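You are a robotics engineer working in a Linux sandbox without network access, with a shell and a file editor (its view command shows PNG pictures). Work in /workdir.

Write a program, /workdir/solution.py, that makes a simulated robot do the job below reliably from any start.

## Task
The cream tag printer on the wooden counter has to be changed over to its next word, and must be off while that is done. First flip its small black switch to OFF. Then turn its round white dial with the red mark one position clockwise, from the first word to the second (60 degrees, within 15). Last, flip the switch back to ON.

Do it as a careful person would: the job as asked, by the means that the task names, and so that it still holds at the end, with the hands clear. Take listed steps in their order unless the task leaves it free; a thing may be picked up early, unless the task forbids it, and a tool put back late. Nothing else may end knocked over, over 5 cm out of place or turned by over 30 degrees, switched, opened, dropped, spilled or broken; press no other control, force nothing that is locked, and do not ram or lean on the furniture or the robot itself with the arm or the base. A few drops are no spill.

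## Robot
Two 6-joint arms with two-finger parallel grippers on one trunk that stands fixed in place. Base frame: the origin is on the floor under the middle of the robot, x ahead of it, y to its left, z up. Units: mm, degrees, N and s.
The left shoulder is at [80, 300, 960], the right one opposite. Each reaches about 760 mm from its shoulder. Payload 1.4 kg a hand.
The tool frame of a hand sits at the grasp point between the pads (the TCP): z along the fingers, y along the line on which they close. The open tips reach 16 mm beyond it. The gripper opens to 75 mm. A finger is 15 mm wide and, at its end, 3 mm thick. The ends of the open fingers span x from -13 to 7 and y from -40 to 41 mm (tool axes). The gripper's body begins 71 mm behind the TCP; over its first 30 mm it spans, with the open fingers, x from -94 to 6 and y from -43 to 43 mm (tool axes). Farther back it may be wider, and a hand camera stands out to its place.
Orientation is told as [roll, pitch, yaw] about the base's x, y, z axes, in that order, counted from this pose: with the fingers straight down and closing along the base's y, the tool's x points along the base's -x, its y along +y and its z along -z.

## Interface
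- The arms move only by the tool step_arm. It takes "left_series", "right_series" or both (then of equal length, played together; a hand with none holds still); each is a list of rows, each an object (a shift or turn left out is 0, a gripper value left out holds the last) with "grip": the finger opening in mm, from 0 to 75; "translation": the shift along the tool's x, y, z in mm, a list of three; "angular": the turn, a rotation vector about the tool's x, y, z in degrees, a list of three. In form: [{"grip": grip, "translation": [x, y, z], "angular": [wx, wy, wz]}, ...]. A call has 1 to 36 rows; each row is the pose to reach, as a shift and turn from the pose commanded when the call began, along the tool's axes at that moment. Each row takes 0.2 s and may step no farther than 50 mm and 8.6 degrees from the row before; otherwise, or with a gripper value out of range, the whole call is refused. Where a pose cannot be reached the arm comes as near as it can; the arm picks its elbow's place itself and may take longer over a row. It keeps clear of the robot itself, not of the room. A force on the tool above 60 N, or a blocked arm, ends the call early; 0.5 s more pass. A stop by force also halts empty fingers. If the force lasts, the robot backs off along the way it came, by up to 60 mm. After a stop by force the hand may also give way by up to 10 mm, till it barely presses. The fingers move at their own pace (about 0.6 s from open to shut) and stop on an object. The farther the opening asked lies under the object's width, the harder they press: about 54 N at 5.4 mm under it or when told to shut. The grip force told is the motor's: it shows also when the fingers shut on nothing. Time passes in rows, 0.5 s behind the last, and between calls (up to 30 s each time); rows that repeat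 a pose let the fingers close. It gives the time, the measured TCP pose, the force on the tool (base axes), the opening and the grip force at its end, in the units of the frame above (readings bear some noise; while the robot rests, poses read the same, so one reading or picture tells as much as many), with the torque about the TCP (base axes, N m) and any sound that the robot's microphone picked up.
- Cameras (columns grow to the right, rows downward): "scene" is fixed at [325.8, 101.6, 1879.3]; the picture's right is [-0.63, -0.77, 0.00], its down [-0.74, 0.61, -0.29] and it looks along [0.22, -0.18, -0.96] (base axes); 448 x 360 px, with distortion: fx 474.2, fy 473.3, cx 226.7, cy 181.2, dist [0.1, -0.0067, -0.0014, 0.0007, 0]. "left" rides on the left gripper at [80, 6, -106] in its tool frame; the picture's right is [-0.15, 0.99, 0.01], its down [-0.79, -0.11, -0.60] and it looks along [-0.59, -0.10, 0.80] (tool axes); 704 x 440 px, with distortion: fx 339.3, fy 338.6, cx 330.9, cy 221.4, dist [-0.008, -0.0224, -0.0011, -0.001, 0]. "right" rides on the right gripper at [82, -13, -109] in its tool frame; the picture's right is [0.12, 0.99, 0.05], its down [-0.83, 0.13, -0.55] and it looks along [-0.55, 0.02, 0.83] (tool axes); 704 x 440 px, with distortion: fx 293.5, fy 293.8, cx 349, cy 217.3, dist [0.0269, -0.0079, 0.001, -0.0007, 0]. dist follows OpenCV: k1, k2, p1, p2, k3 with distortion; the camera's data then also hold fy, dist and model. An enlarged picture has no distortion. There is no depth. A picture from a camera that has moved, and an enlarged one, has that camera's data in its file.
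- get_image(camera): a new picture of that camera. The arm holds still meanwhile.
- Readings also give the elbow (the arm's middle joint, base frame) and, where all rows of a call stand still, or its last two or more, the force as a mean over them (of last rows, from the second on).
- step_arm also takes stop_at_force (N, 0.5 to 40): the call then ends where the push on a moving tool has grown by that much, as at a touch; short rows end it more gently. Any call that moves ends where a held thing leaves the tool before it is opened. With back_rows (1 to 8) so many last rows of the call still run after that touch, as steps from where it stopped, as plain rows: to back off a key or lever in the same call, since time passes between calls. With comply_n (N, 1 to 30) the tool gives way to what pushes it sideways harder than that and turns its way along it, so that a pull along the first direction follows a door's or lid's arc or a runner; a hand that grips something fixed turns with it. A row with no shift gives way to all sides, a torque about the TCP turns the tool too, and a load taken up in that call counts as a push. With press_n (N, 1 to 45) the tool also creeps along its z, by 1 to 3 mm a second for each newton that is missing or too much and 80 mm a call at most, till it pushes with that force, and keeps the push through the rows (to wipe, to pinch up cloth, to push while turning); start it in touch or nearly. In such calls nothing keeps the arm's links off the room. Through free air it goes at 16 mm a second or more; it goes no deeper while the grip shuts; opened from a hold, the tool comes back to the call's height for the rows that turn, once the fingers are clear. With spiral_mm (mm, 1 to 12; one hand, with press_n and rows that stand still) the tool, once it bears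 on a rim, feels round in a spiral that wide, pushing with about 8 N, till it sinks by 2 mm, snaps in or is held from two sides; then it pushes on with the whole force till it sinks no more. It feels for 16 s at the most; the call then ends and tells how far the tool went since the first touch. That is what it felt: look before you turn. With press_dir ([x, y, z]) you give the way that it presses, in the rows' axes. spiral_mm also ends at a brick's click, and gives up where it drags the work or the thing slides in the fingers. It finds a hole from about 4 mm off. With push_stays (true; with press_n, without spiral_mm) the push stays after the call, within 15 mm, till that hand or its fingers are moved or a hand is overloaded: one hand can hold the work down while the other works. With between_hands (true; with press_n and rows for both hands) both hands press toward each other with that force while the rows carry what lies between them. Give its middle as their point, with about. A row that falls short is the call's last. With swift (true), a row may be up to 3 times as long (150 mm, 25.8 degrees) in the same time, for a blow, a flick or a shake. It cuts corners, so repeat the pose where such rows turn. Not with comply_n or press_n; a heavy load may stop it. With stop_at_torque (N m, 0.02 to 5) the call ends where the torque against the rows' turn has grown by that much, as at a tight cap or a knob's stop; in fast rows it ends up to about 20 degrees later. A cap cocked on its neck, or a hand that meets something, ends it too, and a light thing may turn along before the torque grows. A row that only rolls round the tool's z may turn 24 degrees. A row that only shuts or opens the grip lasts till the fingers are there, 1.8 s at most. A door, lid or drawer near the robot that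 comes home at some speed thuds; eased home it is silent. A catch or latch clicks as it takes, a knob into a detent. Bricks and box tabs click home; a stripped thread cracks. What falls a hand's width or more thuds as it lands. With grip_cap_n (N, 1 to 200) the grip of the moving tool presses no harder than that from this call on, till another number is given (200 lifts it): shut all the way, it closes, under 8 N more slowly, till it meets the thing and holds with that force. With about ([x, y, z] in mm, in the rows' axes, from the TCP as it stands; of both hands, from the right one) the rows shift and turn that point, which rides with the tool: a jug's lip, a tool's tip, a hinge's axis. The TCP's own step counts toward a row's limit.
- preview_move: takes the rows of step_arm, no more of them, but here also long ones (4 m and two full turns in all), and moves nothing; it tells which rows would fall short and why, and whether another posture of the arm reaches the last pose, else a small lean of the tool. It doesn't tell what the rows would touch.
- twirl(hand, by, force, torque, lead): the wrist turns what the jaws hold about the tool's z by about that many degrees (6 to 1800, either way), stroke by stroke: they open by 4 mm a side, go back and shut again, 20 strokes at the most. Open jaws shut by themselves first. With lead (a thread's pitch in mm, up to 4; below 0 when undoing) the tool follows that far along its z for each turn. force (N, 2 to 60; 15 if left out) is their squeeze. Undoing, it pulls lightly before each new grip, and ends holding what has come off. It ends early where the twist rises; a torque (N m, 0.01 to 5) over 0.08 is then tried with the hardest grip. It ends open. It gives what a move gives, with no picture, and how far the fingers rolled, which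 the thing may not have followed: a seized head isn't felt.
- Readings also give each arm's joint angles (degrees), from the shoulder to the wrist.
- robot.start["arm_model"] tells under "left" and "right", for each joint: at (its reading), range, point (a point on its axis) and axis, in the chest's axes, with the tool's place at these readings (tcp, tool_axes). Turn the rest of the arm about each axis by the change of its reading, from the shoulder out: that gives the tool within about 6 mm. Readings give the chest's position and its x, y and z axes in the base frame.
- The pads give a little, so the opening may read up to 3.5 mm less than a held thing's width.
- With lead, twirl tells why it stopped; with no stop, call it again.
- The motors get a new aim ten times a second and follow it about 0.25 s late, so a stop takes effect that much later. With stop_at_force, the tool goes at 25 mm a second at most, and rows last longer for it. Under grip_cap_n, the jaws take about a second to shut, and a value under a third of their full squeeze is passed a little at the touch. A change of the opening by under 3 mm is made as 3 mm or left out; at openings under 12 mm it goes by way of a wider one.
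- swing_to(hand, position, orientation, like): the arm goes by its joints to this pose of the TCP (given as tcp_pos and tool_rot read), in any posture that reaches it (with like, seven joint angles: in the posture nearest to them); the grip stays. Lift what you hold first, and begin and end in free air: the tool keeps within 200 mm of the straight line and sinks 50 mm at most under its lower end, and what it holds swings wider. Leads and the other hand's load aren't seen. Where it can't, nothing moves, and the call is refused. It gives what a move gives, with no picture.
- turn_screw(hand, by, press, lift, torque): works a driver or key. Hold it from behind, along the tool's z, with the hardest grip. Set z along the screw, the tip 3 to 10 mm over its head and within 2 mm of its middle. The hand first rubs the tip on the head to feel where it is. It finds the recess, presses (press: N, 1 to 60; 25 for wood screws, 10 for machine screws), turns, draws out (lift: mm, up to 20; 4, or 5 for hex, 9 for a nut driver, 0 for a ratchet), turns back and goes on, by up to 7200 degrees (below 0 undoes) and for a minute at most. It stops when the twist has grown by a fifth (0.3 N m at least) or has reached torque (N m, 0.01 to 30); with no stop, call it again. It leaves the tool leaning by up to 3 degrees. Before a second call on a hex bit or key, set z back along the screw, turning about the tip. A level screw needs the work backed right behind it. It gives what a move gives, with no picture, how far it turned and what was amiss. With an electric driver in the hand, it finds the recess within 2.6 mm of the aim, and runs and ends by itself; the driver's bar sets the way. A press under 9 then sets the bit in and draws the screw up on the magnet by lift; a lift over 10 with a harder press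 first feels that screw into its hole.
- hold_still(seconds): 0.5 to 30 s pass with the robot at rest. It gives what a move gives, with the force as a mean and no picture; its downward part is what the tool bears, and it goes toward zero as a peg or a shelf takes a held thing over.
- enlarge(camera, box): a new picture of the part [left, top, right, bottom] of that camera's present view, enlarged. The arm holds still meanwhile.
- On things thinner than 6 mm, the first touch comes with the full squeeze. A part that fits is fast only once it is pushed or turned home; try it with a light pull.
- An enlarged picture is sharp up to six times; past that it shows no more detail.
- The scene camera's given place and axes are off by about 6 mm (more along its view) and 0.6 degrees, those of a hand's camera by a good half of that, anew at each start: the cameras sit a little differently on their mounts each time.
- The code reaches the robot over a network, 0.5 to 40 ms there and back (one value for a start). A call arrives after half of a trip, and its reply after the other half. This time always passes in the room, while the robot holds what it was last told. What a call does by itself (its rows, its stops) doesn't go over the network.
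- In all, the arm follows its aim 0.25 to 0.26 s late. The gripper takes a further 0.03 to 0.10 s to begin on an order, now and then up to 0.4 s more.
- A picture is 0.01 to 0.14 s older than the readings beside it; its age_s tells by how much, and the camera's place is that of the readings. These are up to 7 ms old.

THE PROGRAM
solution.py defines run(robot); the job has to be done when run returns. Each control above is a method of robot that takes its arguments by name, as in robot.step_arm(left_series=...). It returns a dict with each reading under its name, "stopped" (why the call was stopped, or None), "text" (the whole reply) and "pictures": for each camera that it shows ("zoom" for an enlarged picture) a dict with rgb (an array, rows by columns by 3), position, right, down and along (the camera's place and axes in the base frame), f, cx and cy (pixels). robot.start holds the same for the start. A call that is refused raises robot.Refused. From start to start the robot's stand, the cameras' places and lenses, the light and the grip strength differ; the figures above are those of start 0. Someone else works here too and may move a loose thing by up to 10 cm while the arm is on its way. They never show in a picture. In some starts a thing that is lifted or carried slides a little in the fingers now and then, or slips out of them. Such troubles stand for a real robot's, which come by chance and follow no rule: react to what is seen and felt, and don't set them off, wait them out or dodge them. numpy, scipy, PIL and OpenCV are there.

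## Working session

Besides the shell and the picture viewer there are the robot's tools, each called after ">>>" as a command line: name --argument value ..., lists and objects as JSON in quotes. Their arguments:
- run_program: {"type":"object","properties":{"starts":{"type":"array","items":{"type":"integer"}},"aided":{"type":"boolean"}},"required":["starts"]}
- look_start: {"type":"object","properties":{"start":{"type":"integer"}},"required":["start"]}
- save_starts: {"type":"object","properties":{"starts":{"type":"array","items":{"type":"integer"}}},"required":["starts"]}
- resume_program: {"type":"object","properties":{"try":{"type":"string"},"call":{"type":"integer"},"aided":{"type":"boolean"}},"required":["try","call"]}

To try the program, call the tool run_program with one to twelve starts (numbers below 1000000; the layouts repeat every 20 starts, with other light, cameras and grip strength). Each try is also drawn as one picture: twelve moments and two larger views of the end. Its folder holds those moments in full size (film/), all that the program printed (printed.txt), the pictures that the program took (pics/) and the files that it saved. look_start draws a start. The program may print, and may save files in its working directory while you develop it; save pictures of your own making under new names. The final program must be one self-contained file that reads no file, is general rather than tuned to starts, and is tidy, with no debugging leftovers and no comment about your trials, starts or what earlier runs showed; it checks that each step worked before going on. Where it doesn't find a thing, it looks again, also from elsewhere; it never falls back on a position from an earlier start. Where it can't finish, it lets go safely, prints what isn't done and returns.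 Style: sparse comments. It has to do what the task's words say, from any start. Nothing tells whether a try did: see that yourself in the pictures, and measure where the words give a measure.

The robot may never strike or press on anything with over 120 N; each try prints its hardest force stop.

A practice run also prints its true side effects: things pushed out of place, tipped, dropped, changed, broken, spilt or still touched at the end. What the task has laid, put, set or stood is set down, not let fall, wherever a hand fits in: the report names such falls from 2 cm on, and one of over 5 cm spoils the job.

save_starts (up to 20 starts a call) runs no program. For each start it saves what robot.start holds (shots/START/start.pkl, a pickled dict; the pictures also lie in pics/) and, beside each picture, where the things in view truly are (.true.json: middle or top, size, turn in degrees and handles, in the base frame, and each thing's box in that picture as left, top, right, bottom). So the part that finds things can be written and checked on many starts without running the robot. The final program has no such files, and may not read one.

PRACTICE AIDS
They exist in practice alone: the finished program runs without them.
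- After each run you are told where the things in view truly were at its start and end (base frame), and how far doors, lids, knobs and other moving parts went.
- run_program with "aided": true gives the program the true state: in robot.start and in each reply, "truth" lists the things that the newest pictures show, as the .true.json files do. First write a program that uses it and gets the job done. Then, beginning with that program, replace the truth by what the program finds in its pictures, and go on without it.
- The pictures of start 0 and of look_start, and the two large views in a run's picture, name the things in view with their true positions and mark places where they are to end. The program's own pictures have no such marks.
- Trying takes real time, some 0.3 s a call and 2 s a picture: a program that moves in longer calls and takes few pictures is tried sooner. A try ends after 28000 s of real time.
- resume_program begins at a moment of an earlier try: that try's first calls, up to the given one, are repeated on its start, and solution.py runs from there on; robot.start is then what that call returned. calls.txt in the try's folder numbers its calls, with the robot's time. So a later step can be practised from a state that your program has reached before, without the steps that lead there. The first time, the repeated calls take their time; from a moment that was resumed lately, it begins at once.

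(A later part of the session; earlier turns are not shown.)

>>> run_program --starts '[3011,4012,5013,6014,7015,8016,9017,10018,11019,12004,13000,14001]'

```text
start 3011: the program ran to its end; ended at 91 s after 75 calls; force stops 0; side effects: none; picture: runs/015_start3011/film.png
truly, at the start (base frame, mm): tag printer switch middle [708.0, 6.0, 960.0], turned to 50.0 degrees (shut 0.0, open 50.0); tag printer word dial middle [693.0, 140.0, 980.0], turned to 0.0 degrees (shut 0.0, open 180.0); laundry scale zero button middle [538.0, 275.0, 913.0], slid to -0.0 (shut 0.0, open 3.0); laundry scale middle [626.0, 370.0, 895.0], turned -84.0 degrees; creased tea towel middle [740.0, -283.0, 875.0], its own corners [[587.0, -122.0, 875.0], [621.0, -460.0, 875.0], [883.0, -441.0, 875.0], [848.0, -103.0, 875.0]], 100% lying open; tablet drawer middle [700.0, 93.0, 748.0], slid to 0.0 (shut 0.0, open 368.0); tag printer print button middle [710.0, 59.0, 960.0], slid to -0.0 (shut 0.0, open 3.0); rag drawer middle [758.0, -459.0, 748.0], slid to -0.0 (shut 0.0, open 368.0); tag printer middle [748.0, 91.0, 966.0], turned -84.0 degrees; soap drawer middle [642.0, 645.0, 748.0], slid to 0.0 (shut 0.0, open 368.0)
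truly, at the end (base frame, mm): tag printer switch middle [709.0, 7.0, 960.0], turned to 50.0 degrees (shut 0.0, open 50.0); tag printer word dial middle [694.0, 141.0, 980.0], turned to 58.0 degrees (shut 0.0, open 180.0); laundry scale zero button middle [538.0, 275.0, 913.0], slid to -0.0 (shut 0.0, open 3.0); laundry scale middle [626.0, 370.0, 895.0], turned -84.0 degrees; creased tea towel middle [740.0, -283.0, 875.0], its own corners [[587.0, -122.0, 875.0], [621.0, -460.0, 875.0], [883.0, -441.0, 875.0], [848.0, -103.0, 875.0]], 100% lying open; tag printer print button middle [711.0, 59.0, 960.0], slid to -0.0 (shut 0.0, open 3.0); tag printer middle [749.0, 91.0, 966.0], turned -84.0 degrees; tablet drawer middle [700.0, 93.0, 748.0], slid to 0.0 (shut 0.0, open 368.0)
truly, parts that move: tag printer switch turns from 0 (shut) to 50 (open) degrees: 50 at the start, 0 to 50 on the way, 50 at the end; tag printer word dial turns from 0 (shut) to 180 (open) degrees: 0 at the start, 0 to 58 on the way, 58 at the end; laundry scale zero button slides from 0 (shut) to 3 (open) mm: -0 at the start, -0 to -0 on the way, -0 at the end; tablet drawer slides from 0 (shut) to 368 (open) mm: 0 at the start, 0 to 0 on the way, 0 at the end; tag printer print button slides from 0 (shut) to 3 (open) mm: -0 at the start, -0 to -0 on the way, -0 at the end; rag drawer slides from 0 (shut) to 368 (open) mm: -0 at the start, -0 to -0 on the way, -0 at the end; soap drawer slides from 0 (shut) to 368 (open) mm: 0 at the start, 0 to 0 on the way, 0 at the end
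Done: switch to OFF.
Done: dial to the second word.
Done: switch back to ON.

start 4012: the program ran to its end; ended at 86 s after 75 calls; force stops 0; side effects: none; picture: runs/015_start4012/film.png
truly, at the start (base frame, mm): tag printer switch middle [687.0, -113.0, 974.0], turned to 50.0 degrees (shut 0.0, open 50.0); tag printer word dial middle [689.0, 22.0, 994.0], turned to 0.0 degrees (shut 0.0, open 180.0); laundry scale zero button middle [552.0, 174.0, 927.0], slid to -0.0 (shut 0.0, open 3.0); laundry scale middle [651.0, 257.0, 909.0], turned -91.0 degrees; creased tea towel middle [682.0, -405.0, 890.0], its own corners [[551.0, -225.0, 890.0], [543.0, -565.0, 890.0], [805.0, -579.0, 890.0], [812.0, -239.0, 890.0]], 100% lying open; measuring jug middle [637.0, 598.0, 959.0], turned 179.0 degrees; tag printer print button middle [696.0, -62.0, 974.0], slid to -0.0 (shut 0.0, open 3.0); soap drawer middle [701.0, 529.0, 762.0], slid to 0.0 (shut 0.0, open 368.0); tablet drawer middle [690.0, -26.0, 762.0], slid to 0.0 (shut 0.0, open 368.0); rag drawer middle [678.0, -581.0, 762.0], slid to -0.0 (shut 0.0, open 368.0)
truly, at the end (base frame, mm): tag printer switch middle [690.0, -114.0, 974.0], turned to 49.7 degrees (shut 0.0, open 50.0); tag printer word dial middle [691.0, 21.0, 994.0], turned to 59.9 degrees (shut 0.0, open 180.0); laundry scale zero button middle [552.0, 174.0, 927.0], slid to -0.0 (shut 0.0, open 3.0); laundry scale middle [651.0, 257.0, 909.0], turned -91.0 degrees; creased tea towel middle [682.0, -405.0, 890.0], its own corners [[551.0, -225.0, 890.0], [543.0, -565.0, 890.0], [805.0, -579.0, 890.0], [812.0, -239.0, 890.0]], 100% lying open; measuring jug middle [637.0, 598.0, 959.0], turned 179.0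 degrees; tag printer print button middle [698.0, -62.0, 974.0], slid to -0.0 (shut 0.0, open 3.0); tag printer middle [740.0, -35.0, 980.0], turned -91.0 degrees; water still switch middle [776.0, 580.0, 927.0], turned to -0.0 degrees (shut 0.0, open 50.0); soap drawer middle [701.0, 529.0, 762.0], slid to 0.0 (shut 0.0, open 368.0); rag drawer middle [678.0, -581.0, 762.0], slid to -0.0 (shut 0.0, open 368.0)
truly, parts that move: tag printer switch turns from 0 (shut) to 50 (open) degrees: 50 at the start, 0 to 50 on the way, 49.7 at the end; tag printer word dial turns from 0 (shut) to 180 (open) degrees: 0 at the start, 0 to 59.9 on the way, 59.9 at the end; laundry scale zero button slides from 0 (shut) to 3 (open) mm: -0 at the start, -0 to -0 on the way, -0 at the end; tag printer print button slides from 0 (shut) to 3 (open) mm: -0 at the start, -0 to -0 on the way, -0 at the end; soap drawer slides from 0 (shut) to 368 (open) mm: 0 at the start, 0 to 0 on the way, 0 at the end; tablet drawer slides from 0 (shut) to 368 (open) mm: 0 at the start, 0 to 0 on the way, 0 at the end; rag drawer slides from 0 (shut) to 368 (open) mm: -0 at the start, -0 to -0 on the way, -0 at the end; water still switch turns from 0 (shut) to 50 (open) degrees: -0 at the start, -0 to -0 on the way, -0 at the end
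Done: switch to OFF.
Done: dial to the second word.
Done: switch back to ON.

start 5013: the program ran to its end; ended at 88 s after 75 calls; force stops 0; side effects: none; picture: runs/015_start5013/film.png
truly, at the start (base frame, mm): tag printer switch middle [709.0, -2.0, 969.0], turned to 50.0 degrees (shut 0.0, open 50.0); tag printer word dial middle [700.0, 132.0, 989.0], turned to 0.0 degrees (shut 0.0, open 180.0); laundry scale zero button middle [552.0, 275.0, 923.0], slid to -0.0 (shut 0.0, open 3.0); laundry scale middle [645.0, 365.0, 904.0], turned -87.0 degrees; creased tea towel middle [725.0, -293.0, 885.0], its own corners [[581.0, -124.0, 885.0], [599.0, -463.0, 885.0], [861.0, -458.0, 885.0], [843.0, -118.0, 885.0]], 100% lying open; tablet drawer middle [705.0, 85.0, 757.0], slid to 0.0 (shut 0.0, open 368.0); rag drawer middle [735.0, -469.0, 757.0], slid to -0.0 (shut 0.0, open 368.0); tag printer print button middle [713.0, 50.0, 969.0], slid to -0.0 (shut 0.0, open 3.0)
truly, at the end (base frame, mm): tag printer switch middle [715.0, -2.0, 969.0], turned to 49.8 degrees (shut 0.0, open 50.0); tag printer word dial middle [705.0, 132.0, 989.0], turned to 60.0 degrees (shut 0.0, open 180.0); laundry scale zero button middle [552.0, 275.0, 923.0], slid to -0.0 (shut 0.0, open 3.0); laundry scale middle [645.0, 365.0, 904.0], turned -87.0 degrees; creased tea towel middle [725.0, -293.0, 885.0], its own corners [[581.0, -124.0, 885.0], [599.0, -463.0, 885.0], [861.0, -458.0, 885.0], [843.0, -118.0, 885.0]], 100% lying open; tag printer print button middle [719.0, 50.0, 969.0], slid to -0.0 (shut 0.0, open 3.0); rag drawer middle [735.0, -469.0, 757.0], slid to -0.0 (shut 0.0, open 368.0); tag printer middle [758.0, 81.0, 975.0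], turned -86.0 degrees; tablet drawer middle [705.0, 85.0, 757.0], slid to 0.0 (shut 0.0, open 368.0)
truly, parts that move: tag printer switch turns from 0 (shut) to 50 (open) degrees: 50 at the start, 0 to 50 on the way, 49.8 at the end; tag printer word dial turns from 0 (shut) to 180 (open) degrees: 0 at the start, 0 to 60.2 on the way, 60 at the end; laundry scale zero button slides from 0 (shut) to 3 (open) mm: -0 at the start, -0 to -0 on the way, -0 at the end; tablet drawer slides from 0 (shut) to 368 (open) mm: 0 at the start, 0 to 0 on the way, 0 at the end; rag drawer slides from 0 (shut) to 368 (open) mm: -0 at the start, -0 to -0 on the way, -0 at the end; tag printer print button slides from 0 (shut) to 3 (open) mm: -0 at the start, -0 to -0 on the way, -0 at the end
Done: switch to OFF.
Done: dial to the second word.
Done: switch back to ON.

start 6014: the program ran to its end; ended at 91 s after 82 calls; force stops 0; side effects: none; picture: runs/015_start6014/film.png
truly, at the start (base frame, mm): tag printer switch middle [686.0, -162.0, 960.0], turned to 50.0 degrees (shut 0.0, open 50.0); tag printer word dial middle [691.0, -27.0, 980.0], turned to 0.0 degrees (shut 0.0, open 180.0); laundry scale zero button middle [559.0, 130.0, 913.0], slid to -0.0 (shut 0.0, open 3.0); laundry scale middle [660.0, 210.0, 895.0], turned -93.0 degrees; creased tea towel middle [672.0, -453.0, 875.0], its own corners [[546.0, -269.0, 875.0], [528.0, -609.0, 875.0], [790.0, -631.0, 875.0], [807.0, -291.0, 875.0]], 100% lying open; measuring jug middle [656.0, 551.0, 948.0], turned 177.0 degrees; tag printer print button middle [696.0, -110.0, 960.0], slid to -0.0 (shut 0.0, open 3.0); soap drawer middle [718.0, 480.0, 748.0], slid to 0.0 (shut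 0.0, open 368.0); tablet drawer middle [691.0, -74.0, 748.0], slid to 0.0 (shut 0.0, open 368.0); tag printer middle [738.0, -84.0, 966.0], turned -93.0 degrees; rag drawer middle [663.0, -629.0, 748.0], slid to -0.0 (shut 0.0, open 368.0)
truly, at the end (base frame, mm): tag printer switch middle [689.0, -163.0, 960.0], turned to 49.9 degrees (shut 0.0, open 50.0); tag printer word dial middle [693.0, -28.0, 980.0], turned to 60.4 degrees (shut 0.0, open 180.0); laundry scale zero button middle [559.0, 130.0, 913.0], slid to -0.0 (shut 0.0, open 3.0); laundry scale middle [660.0, 210.0, 895.0], turned -93.0 degrees; creased tea towel middle [672.0, -453.0, 875.0], its own corners [[546.0, -269.0, 875.0], [528.0, -609.0, 875.0], [790.0, -631.0, 875.0], [807.0, -291.0, 875.0]], 100% lying open; measuring jug middle [656.0, 551.0, 948.0], turned 177.0 degrees; tag printer print button middle [699.0, -112.0, 960.0], slid to -0.0 (shut 0.0, open 3.0); tag printer middle [740.0, -85.0, 966.0], turned -92.0 degrees; water still switch middle [795.0, 529.0, 913.0], turned to -0.0 degrees (shut 0.0, open 50.0); soap drawer middle [718.0, 480.0, 748.0], slid to 0.0 (shut 0.0, open 368.0)
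truly, parts that move: tag printer switch turns from 0 (shut) to 50 (open) degrees: 50 at the start, 0 to 50 on the way, 49.9 at the end; tag printer word dial turns from 0 (shut) to 180 (open) degrees: 0 at the start, 0 to 60.8 on the way, 60.4 at the end; laundry scale zero button slides from 0 (shut) to 3 (open) mm: -0 at the start, -0 to -0 on the way, -0 at the end; tag printer print button slides from 0 (shut) to 3 (open) mm: -0 at the start, -0 to -0 on the way, -0 at the end; soap drawer slides from 0 (shut) to 368 (open) mm: 0 at the start, 0 to 0 on the way, 0 at the end; tablet drawer slides from 0 (shut) to 368 (open) mm: 0 at the start, 0 to 0 on the way, 0 at the end; rag drawer slides from 0 (shut) to 368 (open) mm: -0 at the start, -0 to -0 on the way, -0 at the end; water still switch turns from 0 (shut) to 50 (open) degrees: -0 at the start, -0 to -0 on the way, -0 at the end
Done: switch to OFF.
Done: dial to the second word.
Done: switch back to ON.

start 7015: the program ran to its end; ended at 87 s after 75 calls; force stops 0; side effects: none; picture: runs/015_start7015/film.png
truly, at the start (base frame, mm): tag printer switch middle [682.0, -38.0, 964.0], turned to 50.0 degrees (shut 0.0, open 50.0); tag printer word dial middle [672.0, 97.0, 984.0], turned to 0.0 degrees (shut 0.0, open 180.0); laundry scale zero button middle [521.0, 236.0, 918.0], slid to -0.0 (shut 0.0, open 3.0); laundry scale middle [612.0, 328.0, 899.0], turned -86.0 degrees; creased tea towel middle [704.0, -329.0, 880.0], its own corners [[556.0, -162.0, 880.0], [580.0, -501.0, 880.0], [842.0, -491.0, 880.0], [818.0, -152.0, 880.0]], 100% lying open; tablet drawer middle [677.0, 49.0, 752.0], slid to 0.0 (shut 0.0, open 368.0); rag drawer middle [716.0, -504.0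, 752.0], slid to -0.0 (shut 0.0, open 368.0); soap drawer middle [637.0, 603.0, 752.0], slid to 0.0 (shut 0.0, open 368.0); tag printer print button middle [686.0, 14.0, 964.0], slid to -0.0 (shut 0.0, open 3.0); tag printer middle [725.0, 45.0, 970.0], turned -86.0 degrees
truly, at the end (base frame, mm): tag printer switch middle [686.0, -39.0, 964.0], turned to 49.8 degrees (shut 0.0, open 50.0); tag printer word dial middle [673.0, 95.0, 984.0], turned to 60.7 degrees (shut 0.0, open 180.0); laundry scale zero button middle [521.0, 236.0, 918.0], slid to -0.0 (shut 0.0, open 3.0); laundry scale middle [612.0, 328.0, 899.0], turned -86.0 degrees; creased tea towel middle [704.0, -329.0, 880.0], its own corners [[556.0, -162.0, 880.0], [580.0, -501.0, 880.0], [842.0, -491.0, 880.0], [818.0, -152.0, 880.0]], 100% lying open; tag printer print button middle [689.0, 13.0, 964.0], slid to -0.0 (shut 0.0, open 3.0); tag printer middle [727.0, 45.0, 970.0], turned -85.0 degrees; soap drawer middle [637.0, 603.0, 752.0], slid to 0.0 (shut 0.0, open 368.0); rag drawer middle [716.0, -504.0, 752.0], slid to -0.0 (shut 0.0, open 368.0); distilled water jug middle [828.0, 536.0, 941.0], turned 4.0 degrees; tablet drawer middle [677.0, 49.0, 752.0], slid to 0.0 (shut 0.0, open 368.0)
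truly, parts that move: tag printer switch turns from 0 (shut) to 50 (open) degrees: 50 at the start, 0 to 50 on the way, 49.8 at the end; tag printer word dial turns from 0 (shut) to 180 (open) degrees: 0 at the start, 0 to 61 on the way, 60.7 at the end; laundry scale zero button slides from 0 (shut) to 3 (open) mm: -0 at the start, -0 to -0 on the way, -0 at the end; tablet drawer slides from 0 (shut) to 368 (open) mm: 0 at the start, 0 to 0 on the way, 0 at the end; rag drawer slides from 0 (shut) to 368 (open) mm: -0 at the start, -0 to -0 on the way, -0 at the end; soap drawer slides from 0 (shut) to 368 (open) mm: 0 at the start, 0 to 0 on the way, 0 at the end; tag printer print button slides from 0 (shut) to 3 (open) mm: -0 at the start, -0 to -0 on the way, -0 at the end
Done: switch to OFF.
Done: dial to the second word.
Done: switch back to ON.

start 8016: the program ran to its end; ended at 89 s after 75 calls; force stops 0; side effects: none; picture: runs/015_start8016/film.png
truly, at the start (base frame, mm): tag printer switch middle [702.0, 11.0, 958.0], turned to 50.0 degrees (shut 0.0, open 50.0); tag printer word dial middle [687.0, 146.0, 978.0], turned to 0.0 degrees (shut 0.0, open 180.0); laundry scale zero button middle [532.0, 280.0, 911.0], slid to -0.0 (shut 0.0, open 3.0); laundry scale middle [620.0, 375.0, 893.0], turned -84.0 degrees; creased tea towel middle [733.0, -278.0, 873.0], its own corners [[580.0, -116.0, 873.0], [615.0, -454.0, 873.0], [876.0, -436.0, 873.0], [842.0, -98.0, 873.0]], 100% lying open; tablet drawer middle [694.0, 98.0, 746.0], slid to 0.0 (shut 0.0, open 368.0); tag printer print button middle [704.0, 64.0, 958.0], slid to -0.0 (shut 0.0, open 3.0); rag drawer middle [751.0, -454.0, 746.0], slid to -0.0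 (shut 0.0, open 368.0); tag printer middle [742.0, 96.0, 964.0], turned -84.0 degrees
truly, at the end (base frame, mm): tag printer switch middle [707.0, 10.0, 958.0], turned to 49.9 degrees (shut 0.0, open 50.0); tag printer word dial middle [689.0, 144.0, 978.0], turned to 60.7 degrees (shut 0.0, open 180.0); laundry scale zero button middle [532.0, 280.0, 911.0], slid to -0.0 (shut 0.0, open 3.0); laundry scale middle [620.0, 375.0, 893.0], turned -84.0 degrees; creased tea towel middle [733.0, -278.0, 873.0], its own corners [[580.0, -116.0, 873.0], [615.0, -454.0, 873.0], [876.0, -436.0, 873.0], [842.0, -98.0, 873.0]], 100% lying open; tag printer print button middle [708.0, 62.0, 958.0], slid to -0.0 (shut 0.0, open 3.0); tag printer middle [745.0, 95.0, 964.0], turned -83.0 degrees; rag drawer middle [751.0, -454.0, 746.0], slid to -0.0 (shut 0.0, open 368.0)
truly, parts that move: tag printer switch turns from 0 (shut) to 50 (open) degrees: 50 at the start, 0 to 50 on the way, 49.9 at the end; tag printer word dial turns from 0 (shut) to 180 (open) degrees: 0 at the start, 0 to 60.9 on the way, 60.7 at the end; laundry scale zero button slides from 0 (shut) to 3 (open) mm: -0 at the start, -0 to -0 on the way, -0 at the end; tablet drawer slides from 0 (shut) to 368 (open) mm: 0 at the start, 0 to 0 on the way, 0 at the end; tag printer print button slides from 0 (shut) to 3 (open) mm: -0 at the start, -0 to -0 on the way, -0 at the end; rag drawer slides from 0 (shut) to 368 (open) mm: -0 at the start, -0 to -0 on the way, -0 at the end
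Done: switch to OFF.
Done: dial to the second word.
Done: switch back to ON.

start 9017: the program ran to its end; ended at 88 s after 75 calls; force stops 0; side effects: none; picture: runs/015_start9017/film.png
truly, at the start (base frame, mm): tag printer switch middle [694.0, -88.0, 974.0], turned to 50.0 degrees (shut 0.0, open 50.0); tag printer word dial middle [694.0, 47.0, 994.0], turned to 0.0 degrees (shut 0.0, open 180.0); laundry scale zero button middle [554.0, 198.0, 927.0], slid to -0.0 (shut 0.0, open 3.0); laundry scale middle [652.0, 282.0, 909.0], turned -90.0 degrees; creased tea towel middle [693.0, -380.0, 889.0], its own corners [[559.0, -202.0, 890.0], [556.0, -542.0, 890.0], [818.0, -552.0, 890.0], [821.0, -212.0, 890.0]], 100% lying open; tag printer print button middle [702.0, -36.0, 974.0], slid to -0.0 (shut 0.0, open 3.0); rag drawer middle [692.0, -556.0, 762.0], slid to -0.0 (shut 0.0, open 368.0); soap drawer middle [698.0, 554.0, 762.0], slid to 0.0 (shut 0.0, open 368.0); tablet drawer middle [695.0, -1.0, 762.0], slid to 0.0 (shut 0.0, open 368.0)
truly, at the end (base frame, mm): tag printer switch middle [695.0, -89.0, 974.0], turned to 49.9 degrees (shut 0.0, open 50.0); tag printer word dial middle [694.0, 46.0, 994.0], turned to 60.6 degrees (shut 0.0, open 180.0); laundry scale zero button middle [554.0, 198.0, 927.0], slid to -0.0 (shut 0.0, open 3.0); laundry scale middle [652.0, 282.0, 909.0], turned -90.0 degrees; creased tea towel middle [693.0, -380.0, 889.0], its own corners [[559.0, -202.0, 890.0], [556.0, -542.0, 890.0], [818.0, -552.0, 890.0], [821.0, -212.0, 890.0]], 100% lying open; tag printer print button middle [702.0, -37.0, 974.0], slid to -0.0 (shut 0.0, open 3.0); rag drawer middle [692.0, -556.0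, 762.0], slid to -0.0 (shut 0.0, open 368.0); soap drawer middle [698.0, 554.0, 762.0], slid to 0.0 (shut 0.0, open 368.0); tag printer middle [743.0, -9.0, 980.0], turned -90.0 degrees
truly, parts that move: tag printer switch turns from 0 (shut) to 50 (open) degrees: 50 at the start, 0 to 50 on the way, 49.9 at the end; tag printer word dial turns from 0 (shut) to 180 (open) degrees: 0 at the start, 0 to 61 on the way, 60.6 at the end; laundry scale zero button slides from 0 (shut) to 3 (open) mm: -0 at the start, -0 to -0 on the way, -0 at the end; tag printer print button slides from 0 (shut) to 3 (open) mm: -0 at the start, -0 to -0 on the way, -0 at the end; rag drawer slides from 0 (shut) to 368 (open) mm: -0 at the start, -0 to -0 on the way, -0 at the end; soap drawer slides from 0 (shut) to 368 (open) mm: 0 at the start, 0 to 0 on the way, 0 at the end; tablet drawer slides from 0 (shut) to 368 (open) mm: 0 at the start, 0 to 0 on the way, 0 at the end
Done: switch to OFF.
Done: dial to the second word.
Done: switch back to ON.

start 10018: the program ran to its end; ended at 88 s after 75 calls; force stops 0; side effects: none; picture: runs/015_start10018/film.png
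truly, at the start (base frame, mm): tag printer switch middle [715.0, -6.0, 972.0], turned to 50.0 degrees (shut 0.0, open 50.0); tag printer word dial middle [707.0, 129.0, 992.0], turned to 0.0 degrees (shut 0.0, open 180.0); laundry scale zero button middle [559.0, 271.0, 925.0], slid to -0.0 (shut 0.0, open 3.0); laundry scale middle [651.0, 361.0, 907.0], turned -87.0 degrees; creased tea towel middle [731.0, -297.0, 888.0], its own corners [[587.0, -127.0, 888.0], [604.0, -467.0, 888.0], [866.0, -461.0, 888.0], [849.0, -122.0, 888.0]], 100% lying open; tablet drawer middle [711.0, 82.0, 760.0], slid to 0.0 (shut 0.0, open 368.0); rag drawer middle [740.0, -472.0, 760.0], slid to -0.0 (shut 0.0, open 368.0); tag printer print button middle [719.0, 47.0, 972.0], slid to -0.0 (shut 0.0, open 3.0)
truly, at the end (base frame, mm): tag printer switch middle [719.0, -7.0, 972.0], turned to 49.7 degrees (shut 0.0, open 50.0); tag printer word dial middle [708.0, 128.0, 992.0], turned to 60.3 degrees (shut 0.0, open 180.0); laundry scale zero button middle [559.0, 271.0, 925.0], slid to -0.0 (shut 0.0, open 3.0); laundry scale middle [651.0, 361.0, 907.0], turned -87.0 degrees; creased tea towel middle [731.0, -297.0, 888.0], its own corners [[587.0, -127.0, 888.0], [604.0, -467.0, 888.0], [866.0, -461.0, 888.0], [849.0, -122.0, 888.0]], 100% lying open; tag printer print button middle [723.0, 45.0, 972.0], slid to -0.0 (shut 0.0, open 3.0); measuring jug middle [612.0, 700.0, 957.0], turned -177.0 degrees; tag printer middle [762.0, 76.0, 978.0], turned -86.0 degrees; tablet drawer middle [711.0, 82.0, 760.0], slid to 0.0 (shut 0.0, open 368.0); rag drawer middle [740.0, -472.0, 760.0], slid to -0.0 (shut 0.0, open 368.0)
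truly, parts that move: tag printer switch turns from 0 (shut) to 50 (open) degrees: 50 at the start, 0 to 50 on the way, 49.7 at the end; tag printer word dial turns from 0 (shut) to 180 (open) degrees: 0 at the start, 0 to 60.9 on the way, 60.3 at the end; laundry scale zero button slides from 0 (shut) to 3 (open) mm: -0 at the start, -0 to -0 on the way, -0 at the end; tablet drawer slides from 0 (shut) to 368 (open) mm: 0 at the start, 0 to 0 on the way, 0 at the end; rag drawer slides from 0 (shut) to 368 (open) mm: -0 at the start, -0 to -0 on the way, -0 at the end; tag printer print button slides from 0 (shut) to 3 (open) mm: -0 at the start, -0 to -0 on the way, -0 at the end
Done: switch to OFF.
Done: dial to the second word.
Done: switch back to ON.

start 11019: the program ran to its end; ended at 90 s after 75 calls; force stops 0; side effects: none; picture: runs/015_start11019/film.png
truly, at the start (base frame, mm): tag printer switch middle [697.0, -153.0, 968.0], turned to 50.0 degrees (shut 0.0, open 50.0); tag printer word dial middle [701.0, -18.0, 988.0], turned to 0.0 degrees (shut 0.0, open 180.0); laundry scale zero button middle [567.0, 137.0, 922.0], slid to -0.0 (shut 0.0, open 3.0); laundry scale middle [667.0, 218.0, 903.0], turned -92.0 degrees; creased tea towel middle [687.0, -444.0, 884.0], its own corners [[559.0, -262.0, 884.0], [545.0, -602.0, 884.0], [806.0, -621.0, 884.0], [820.0, -281.0, 884.0]], 100% lying open; measuring jug middle [660.0, 559.0, 955.0], turned 178.0 degrees; tag printer print button middle [707.0, -101.0, 968.0], slid to -0.0 (shut 0.0, open 3.0); soap drawer middle [722.0, 489.0, 756.0], slid to 0.0 (shut 0.0, open 368.0); tablet drawer middle [701.0, -66.0, 756.0], slid to 0.0 (shut 0.0, open 368.0); rag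 drawer middle [680.0, -620.0, 756.0], slid to -0.0 (shut 0.0, open 368.0); tag printer middle [749.0, -75.0, 974.0], turned -92.0 degrees
truly, at the end (base frame, mm): tag printer switch middle [699.0, -154.0, 968.0], turned to 49.8 degrees (shut 0.0, open 50.0); tag printer word dial middle [702.0, -19.0, 988.0], turned to 60.6 degrees (shut 0.0, open 180.0); laundry scale zero button middle [567.0, 137.0, 922.0], slid to -0.0 (shut 0.0, open 3.0); laundry scale middle [667.0, 218.0, 903.0], turned -92.0 degrees; creased tea towel middle [687.0, -444.0, 884.0], its own corners [[559.0, -262.0, 884.0], [545.0, -602.0, 884.0], [806.0, -621.0, 884.0], [820.0, -281.0, 884.0]], 100% lying open; measuring jug middle [660.0, 559.0, 955.0], turned 178.0 degrees; tag printer print button middle [708.0, -102.0, 968.0], slid to -0.0 (shut 0.0, open 3.0); tag printer middle [750.0, -75.0, 974.0], turned -92.0 degrees; water still switch middle [798.0, 539.0, 921.0], turned to -0.0 degrees (shut 0.0, open 50.0); soap drawer middle [722.0, 489.0, 756.0], slid to 0.0 (shut 0.0, open 368.0)
truly, parts that move: tag printer switch turns from 0 (shut) to 50 (open) degrees: 50 at the start, 0 to 50 on the way, 49.8 at the end; tag printer word dial turns from 0 (shut) to 180 (open) degrees: 0 at the start, 0 to 61.5 on the way, 60.6 at the end; laundry scale zero button slides from 0 (shut) to 3 (open) mm: -0 at the start, -0 to -0 on the way, -0 at the end; tag printer print button slides from 0 (shut) to 3 (open) mm: -0 at the start, -0 to -0 on the way, -0 at the end; soap drawer slides from 0 (shut) to 368 (open) mm: 0 at the start, 0 to 0 on the way, 0 at the end; tablet drawer slides from 0 (shut) to 368 (open) mm: 0 at the start, 0 to 0 on the way, 0 at the end; rag drawer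 slides from 0 (shut) to 368 (open) mm: -0 at the start, -0 to -0 on the way, -0 at the end; water still switch turns from 0 (shut) to 50 (open) degrees: -0 at the start, -0 to -0 on the way, -0 at the end
Done: switch to OFF.
Done: dial to the second word.
Done: switch back to ON.

start 12004: the program ran to its end; ended at 86 s after 75 calls; force stops 0; side effects: none; picture: runs/015_start12004/film.png
truly, at the start (base frame, mm): tag printer switch middle [688.0, -171.0, 958.0], turned to 50.0 degrees (shut 0.0, open 50.0); tag printer word dial middle [699.0, -36.0, 978.0], turned to 0.0 degrees (shut 0.0, open 180.0); laundry scale zero button middle [573.0, 126.0, 912.0], slid to -0.0 (shut 0.0, open 3.0); laundry scale middle [677.0, 202.0, 893.0], turned -95.0 degrees; creased tea towel middle [663.0, -461.0, 874.0], its own corners [[544.0, -273.0, 874.0], [513.0, -611.0, 874.0], [773.0, -644.0, 874.0], [804.0, -305.0, 874.0]], 100% lying open; tag printer print button middle [700.0, -120.0, 958.0], slid to -0.0 (shut 0.0, open 3.0); measuring jug middle [688.0, 542.0, 948.0], turned 175.0 degrees; tablet drawer middle [697.0, -84.0, 746.0], slid to 0.0 (shut 0.0, open 368.0); soap drawer middle [746.0, 469.0, 746.0], slid to 0.0 (shut 0.0, open 368.0); tag printer middle [744.0, -96.0, 964.0], turned -95.0 degrees; rag drawer middle [647.0, -637.0, 746.0], slid to -0.0 (shut 0.0, open 368.0)
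truly, at the end (base frame, mm): tag printer switch middle [689.0, -170.0, 958.0], turned to 50.0 degrees (shut 0.0, open 50.0); tag printer word dial middle [701.0, -36.0, 978.0], turned to 60.3 degrees (shut 0.0, open 180.0); creased tea towel middle [663.0, -461.0, 874.0], its own corners [[544.0, -273.0, 874.0], [513.0, -611.0, 874.0], [773.0, -644.0, 874.0], [804.0, -305.0, 874.0]], 100% lying open; laundry scale zero button middle [573.0, 126.0, 912.0], slid to -0.0 (shut 0.0, open 3.0); tag printer print button middle [701.0, -119.0, 958.0], slid to -0.0 (shut 0.0, open 3.0); laundry scale middle [677.0, 202.0, 893.0], turned -95.0 degrees; tag printer middle [745.0, -95.0, 964.0], turned -96.0 degrees; tablet drawer middle [697.0, -84.0, 746.0], slid to 0.0 (shut 0.0, open 368.0)
truly, parts that move: tag printer switch turns from 0 (shut) to 50 (open) degrees: 50 at the start, 0 to 50 on the way, 50 at the end; tag printer word dial turns from 0 (shut) to 180 (open) degrees: 0 at the start, 0 to 60.7 on the way, 60.3 at the end; laundry scale zero button slides from 0 (shut) to 3 (open) mm: -0 at the start, -0 to -0 on the way, -0 at the end; tag printer print button slides from 0 (shut) to 3 (open) mm: -0 at the start, -0 to -0 on the way, -0 at the end; tablet drawer slides from 0 (shut) to 368 (open) mm: 0 at the start, 0 to 0 on the way, 0 at the end; soap drawer slides from 0 (shut) to 368 (open) mm: 0 at the start, 0 to 0 on the way, 0 at the end; rag drawer slides from 0 (shut) to 368 (open) mm: -0 at the start, -0 to -0 on the way, -0 at the end
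Done: switch to OFF.
Done: dial to the second word.
Done: switch back to ON.

start 13000: the program ran to its end; ended at 89 s after 75 calls; force stops 0; side effects: none; picture: runs/015_start13000/film.png
truly, at the start (base frame, mm): tag printer switch middle [722.0, -69.0, 966.0], turned to 50.0 degrees (shut 0.0, open 50.0); tag printer word dial middle [710.0, 65.0, 986.0], turned to 0.0 degrees (shut 0.0, open 180.0); laundry scale zero button middle [559.0, 204.0, 920.0], slid to -0.0 (shut 0.0, open 3.0); laundry scale middle [648.0, 296.0, 901.0], turned -85.0 degrees; creased tea towel middle [746.0, -360.0, 882.0], its own corners [[597.0, -194.0, 882.0], [624.0, -533.0, 882.0], [886.0, -521.0, 882.0], [859.0, -182.0, 882.0]], 100% lying open; soap drawer middle [671.0, 571.0, 754.0], slid to 0.0 (shut 0.0, open 368.0); tag printer print button middle [725.0, -17.0, 966.0], slid to -0.0 (shut 0.0, open 3.0); tablet drawer middle [716.0, 18.0, 754.0], slid to 0.0 (shut 0.0, open 368.0); rag drawer middle [760.0, -535.0, 754.0], slid to -0.0 (shut 0.0, open 368.0)
truly, at the end (base frame, mm): tag printer switch middle [726.0, -71.0, 966.0], turned to 49.8 degrees (shut 0.0, open 50.0); tag printer word dial middle [712.0, 64.0, 986.0], turned to 60.5 degrees (shut 0.0, open 180.0); laundry scale zero button middle [559.0, 204.0, 920.0], slid to -0.0 (shut 0.0, open 3.0); laundry scale middle [648.0, 296.0, 901.0], turned -85.0 degrees; creased tea towel middle [746.0, -360.0, 882.0], its own corners [[597.0, -194.0, 882.0], [624.0, -533.0, 882.0], [886.0, -521.0, 882.0], [859.0, -182.0, 882.0]], 100% lying open; tag printer print button middle [728.0, -18.0, 966.0], slid to -0.0 (shut 0.0, open 3.0); water still switch middle [741.0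, 630.0, 919.0], turned to -0.0 degrees (shut 0.0, open 50.0)
truly, parts that move: tag printer switch turns from 0 (shut) to 50 (open) degrees: 50 at the start, 0 to 50 on the way, 49.8 at the end; tag printer word dial turns from 0 (shut) to 180 (open) degrees: 0 at the start, 0 to 60.9 on the way, 60.5 at the end; laundry scale zero button slides from 0 (shut) to 3 (open) mm: -0 at the start, -0 to -0 on the way, -0 at the end; soap drawer slides from 0 (shut) to 368 (open) mm: 0 at the start, 0 to 0 on the way, 0 at the end; tag printer print button slides from 0 (shut) to 3 (open) mm: -0 at the start, -0 to -0 on the way, -0 at the end; tablet drawer slides from 0 (shut) to 368 (open) mm: 0 at the start, 0 to 0 on the way, 0 at the end; rag drawer slides from 0 (shut) to 368 (open) mm: -0 at the start, -0 to -0 on the way, -0 at the end; water still switch turns from 0 (shut) to 50 (open) degrees: -0 at the start, -0 to -0 on the way, -0 at the end
Done: switch to OFF.
Done: dial to the second word.
Done: switch back to ON.

start 14001: the program ran to its end; ended at 85 s after 75 calls; force stops 0; side effects: none; picture: runs/015_start14001/film.png
truly, at the start (base frame, mm): tag printer switch middle [743.0, -85.0, 959.0], turned to 50.0 degrees (shut 0.0, open 50.0); tag printer word dial middle [748.0, 50.0, 979.0], turned to 0.0 degrees (shut 0.0, open 180.0); laundry scale zero button middle [615.0, 206.0, 913.0], slid to -0.0 (shut 0.0, open 3.0); laundry scale middle [716.0, 286.0, 894.0], turned -93.0 degrees; creased tea towel middle [731.0, -376.0, 875.0], its own corners [[604.0, -193.0, 875.0], [587.0, -533.0, 875.0], [849.0, -554.0, 875.0], [865.0, -214.0, 875.0]], 100% lying open; rag drawer middle [722.0, -552.0, 747.0],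 slid to -0.0 (shut 0.0, open 368.0); measuring jug middle [711.0, 627.0, 945.0], turned 177.0 degrees
truly, at the end (base frame, mm): tag printer switch middle [748.0, -86.0, 959.0], turned to 49.7 degrees (shut 0.0, open 50.0); tag printer word dial middle [751.0, 49.0, 979.0], turned to 60.8 degrees (shut 0.0, open 180.0); laundry scale zero button middle [615.0, 206.0, 913.0], slid to -0.0 (shut 0.0, open 3.0); laundry scale middle [716.0, 286.0, 894.0], turned -93.0 degrees; creased tea towel middle [731.0, -376.0, 875.0], its own corners [[604.0, -193.0, 875.0], [587.0, -533.0, 875.0], [849.0, -554.0, 875.0], [865.0, -214.0, 875.0]], 100% lying open; measuring jug middle [711.0, 627.0, 945.0], turned 177.0 degrees; tag printer print button middle [757.0, -34.0, 959.0], slid to -0.0 (shut 0.0, open 3.0); rag drawer middle [722.0, -552.0, 747.0], slid to -0.0 (shut 0.0, open 368.0)
truly, parts that move: tag printer switch turns from 0 (shut) to 50 (open) degrees: 50 at the start, 0 to 50 on the way, 49.7 at the end; tag printer word dial turns from 0 (shut) to 180 (open) degrees: 0 at the start, 0 to 61.2 on the way, 60.8 at the end; laundry scale zero button slides from 0 (shut) to 3 (open) mm: -0 at the start, -0 to -0 on the way, -0 at the end; rag drawer slides from 0 (shut) to 368 (open) mm: -0 at the start, -0 to -0 on the way, -0 at the end; tag printer print button slides from 0 (shut) to 3 (open) mm: -0 at the start, -0 to -0 on the way, -0 at the end; tablet drawer slides from 0 (shut) to 368 (open) mm: 0 at the start, 0 to 0 on the way, 0 at the end
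Done: switch to OFF.
Done: dial to the second word.
Done: switch back to ON.
```

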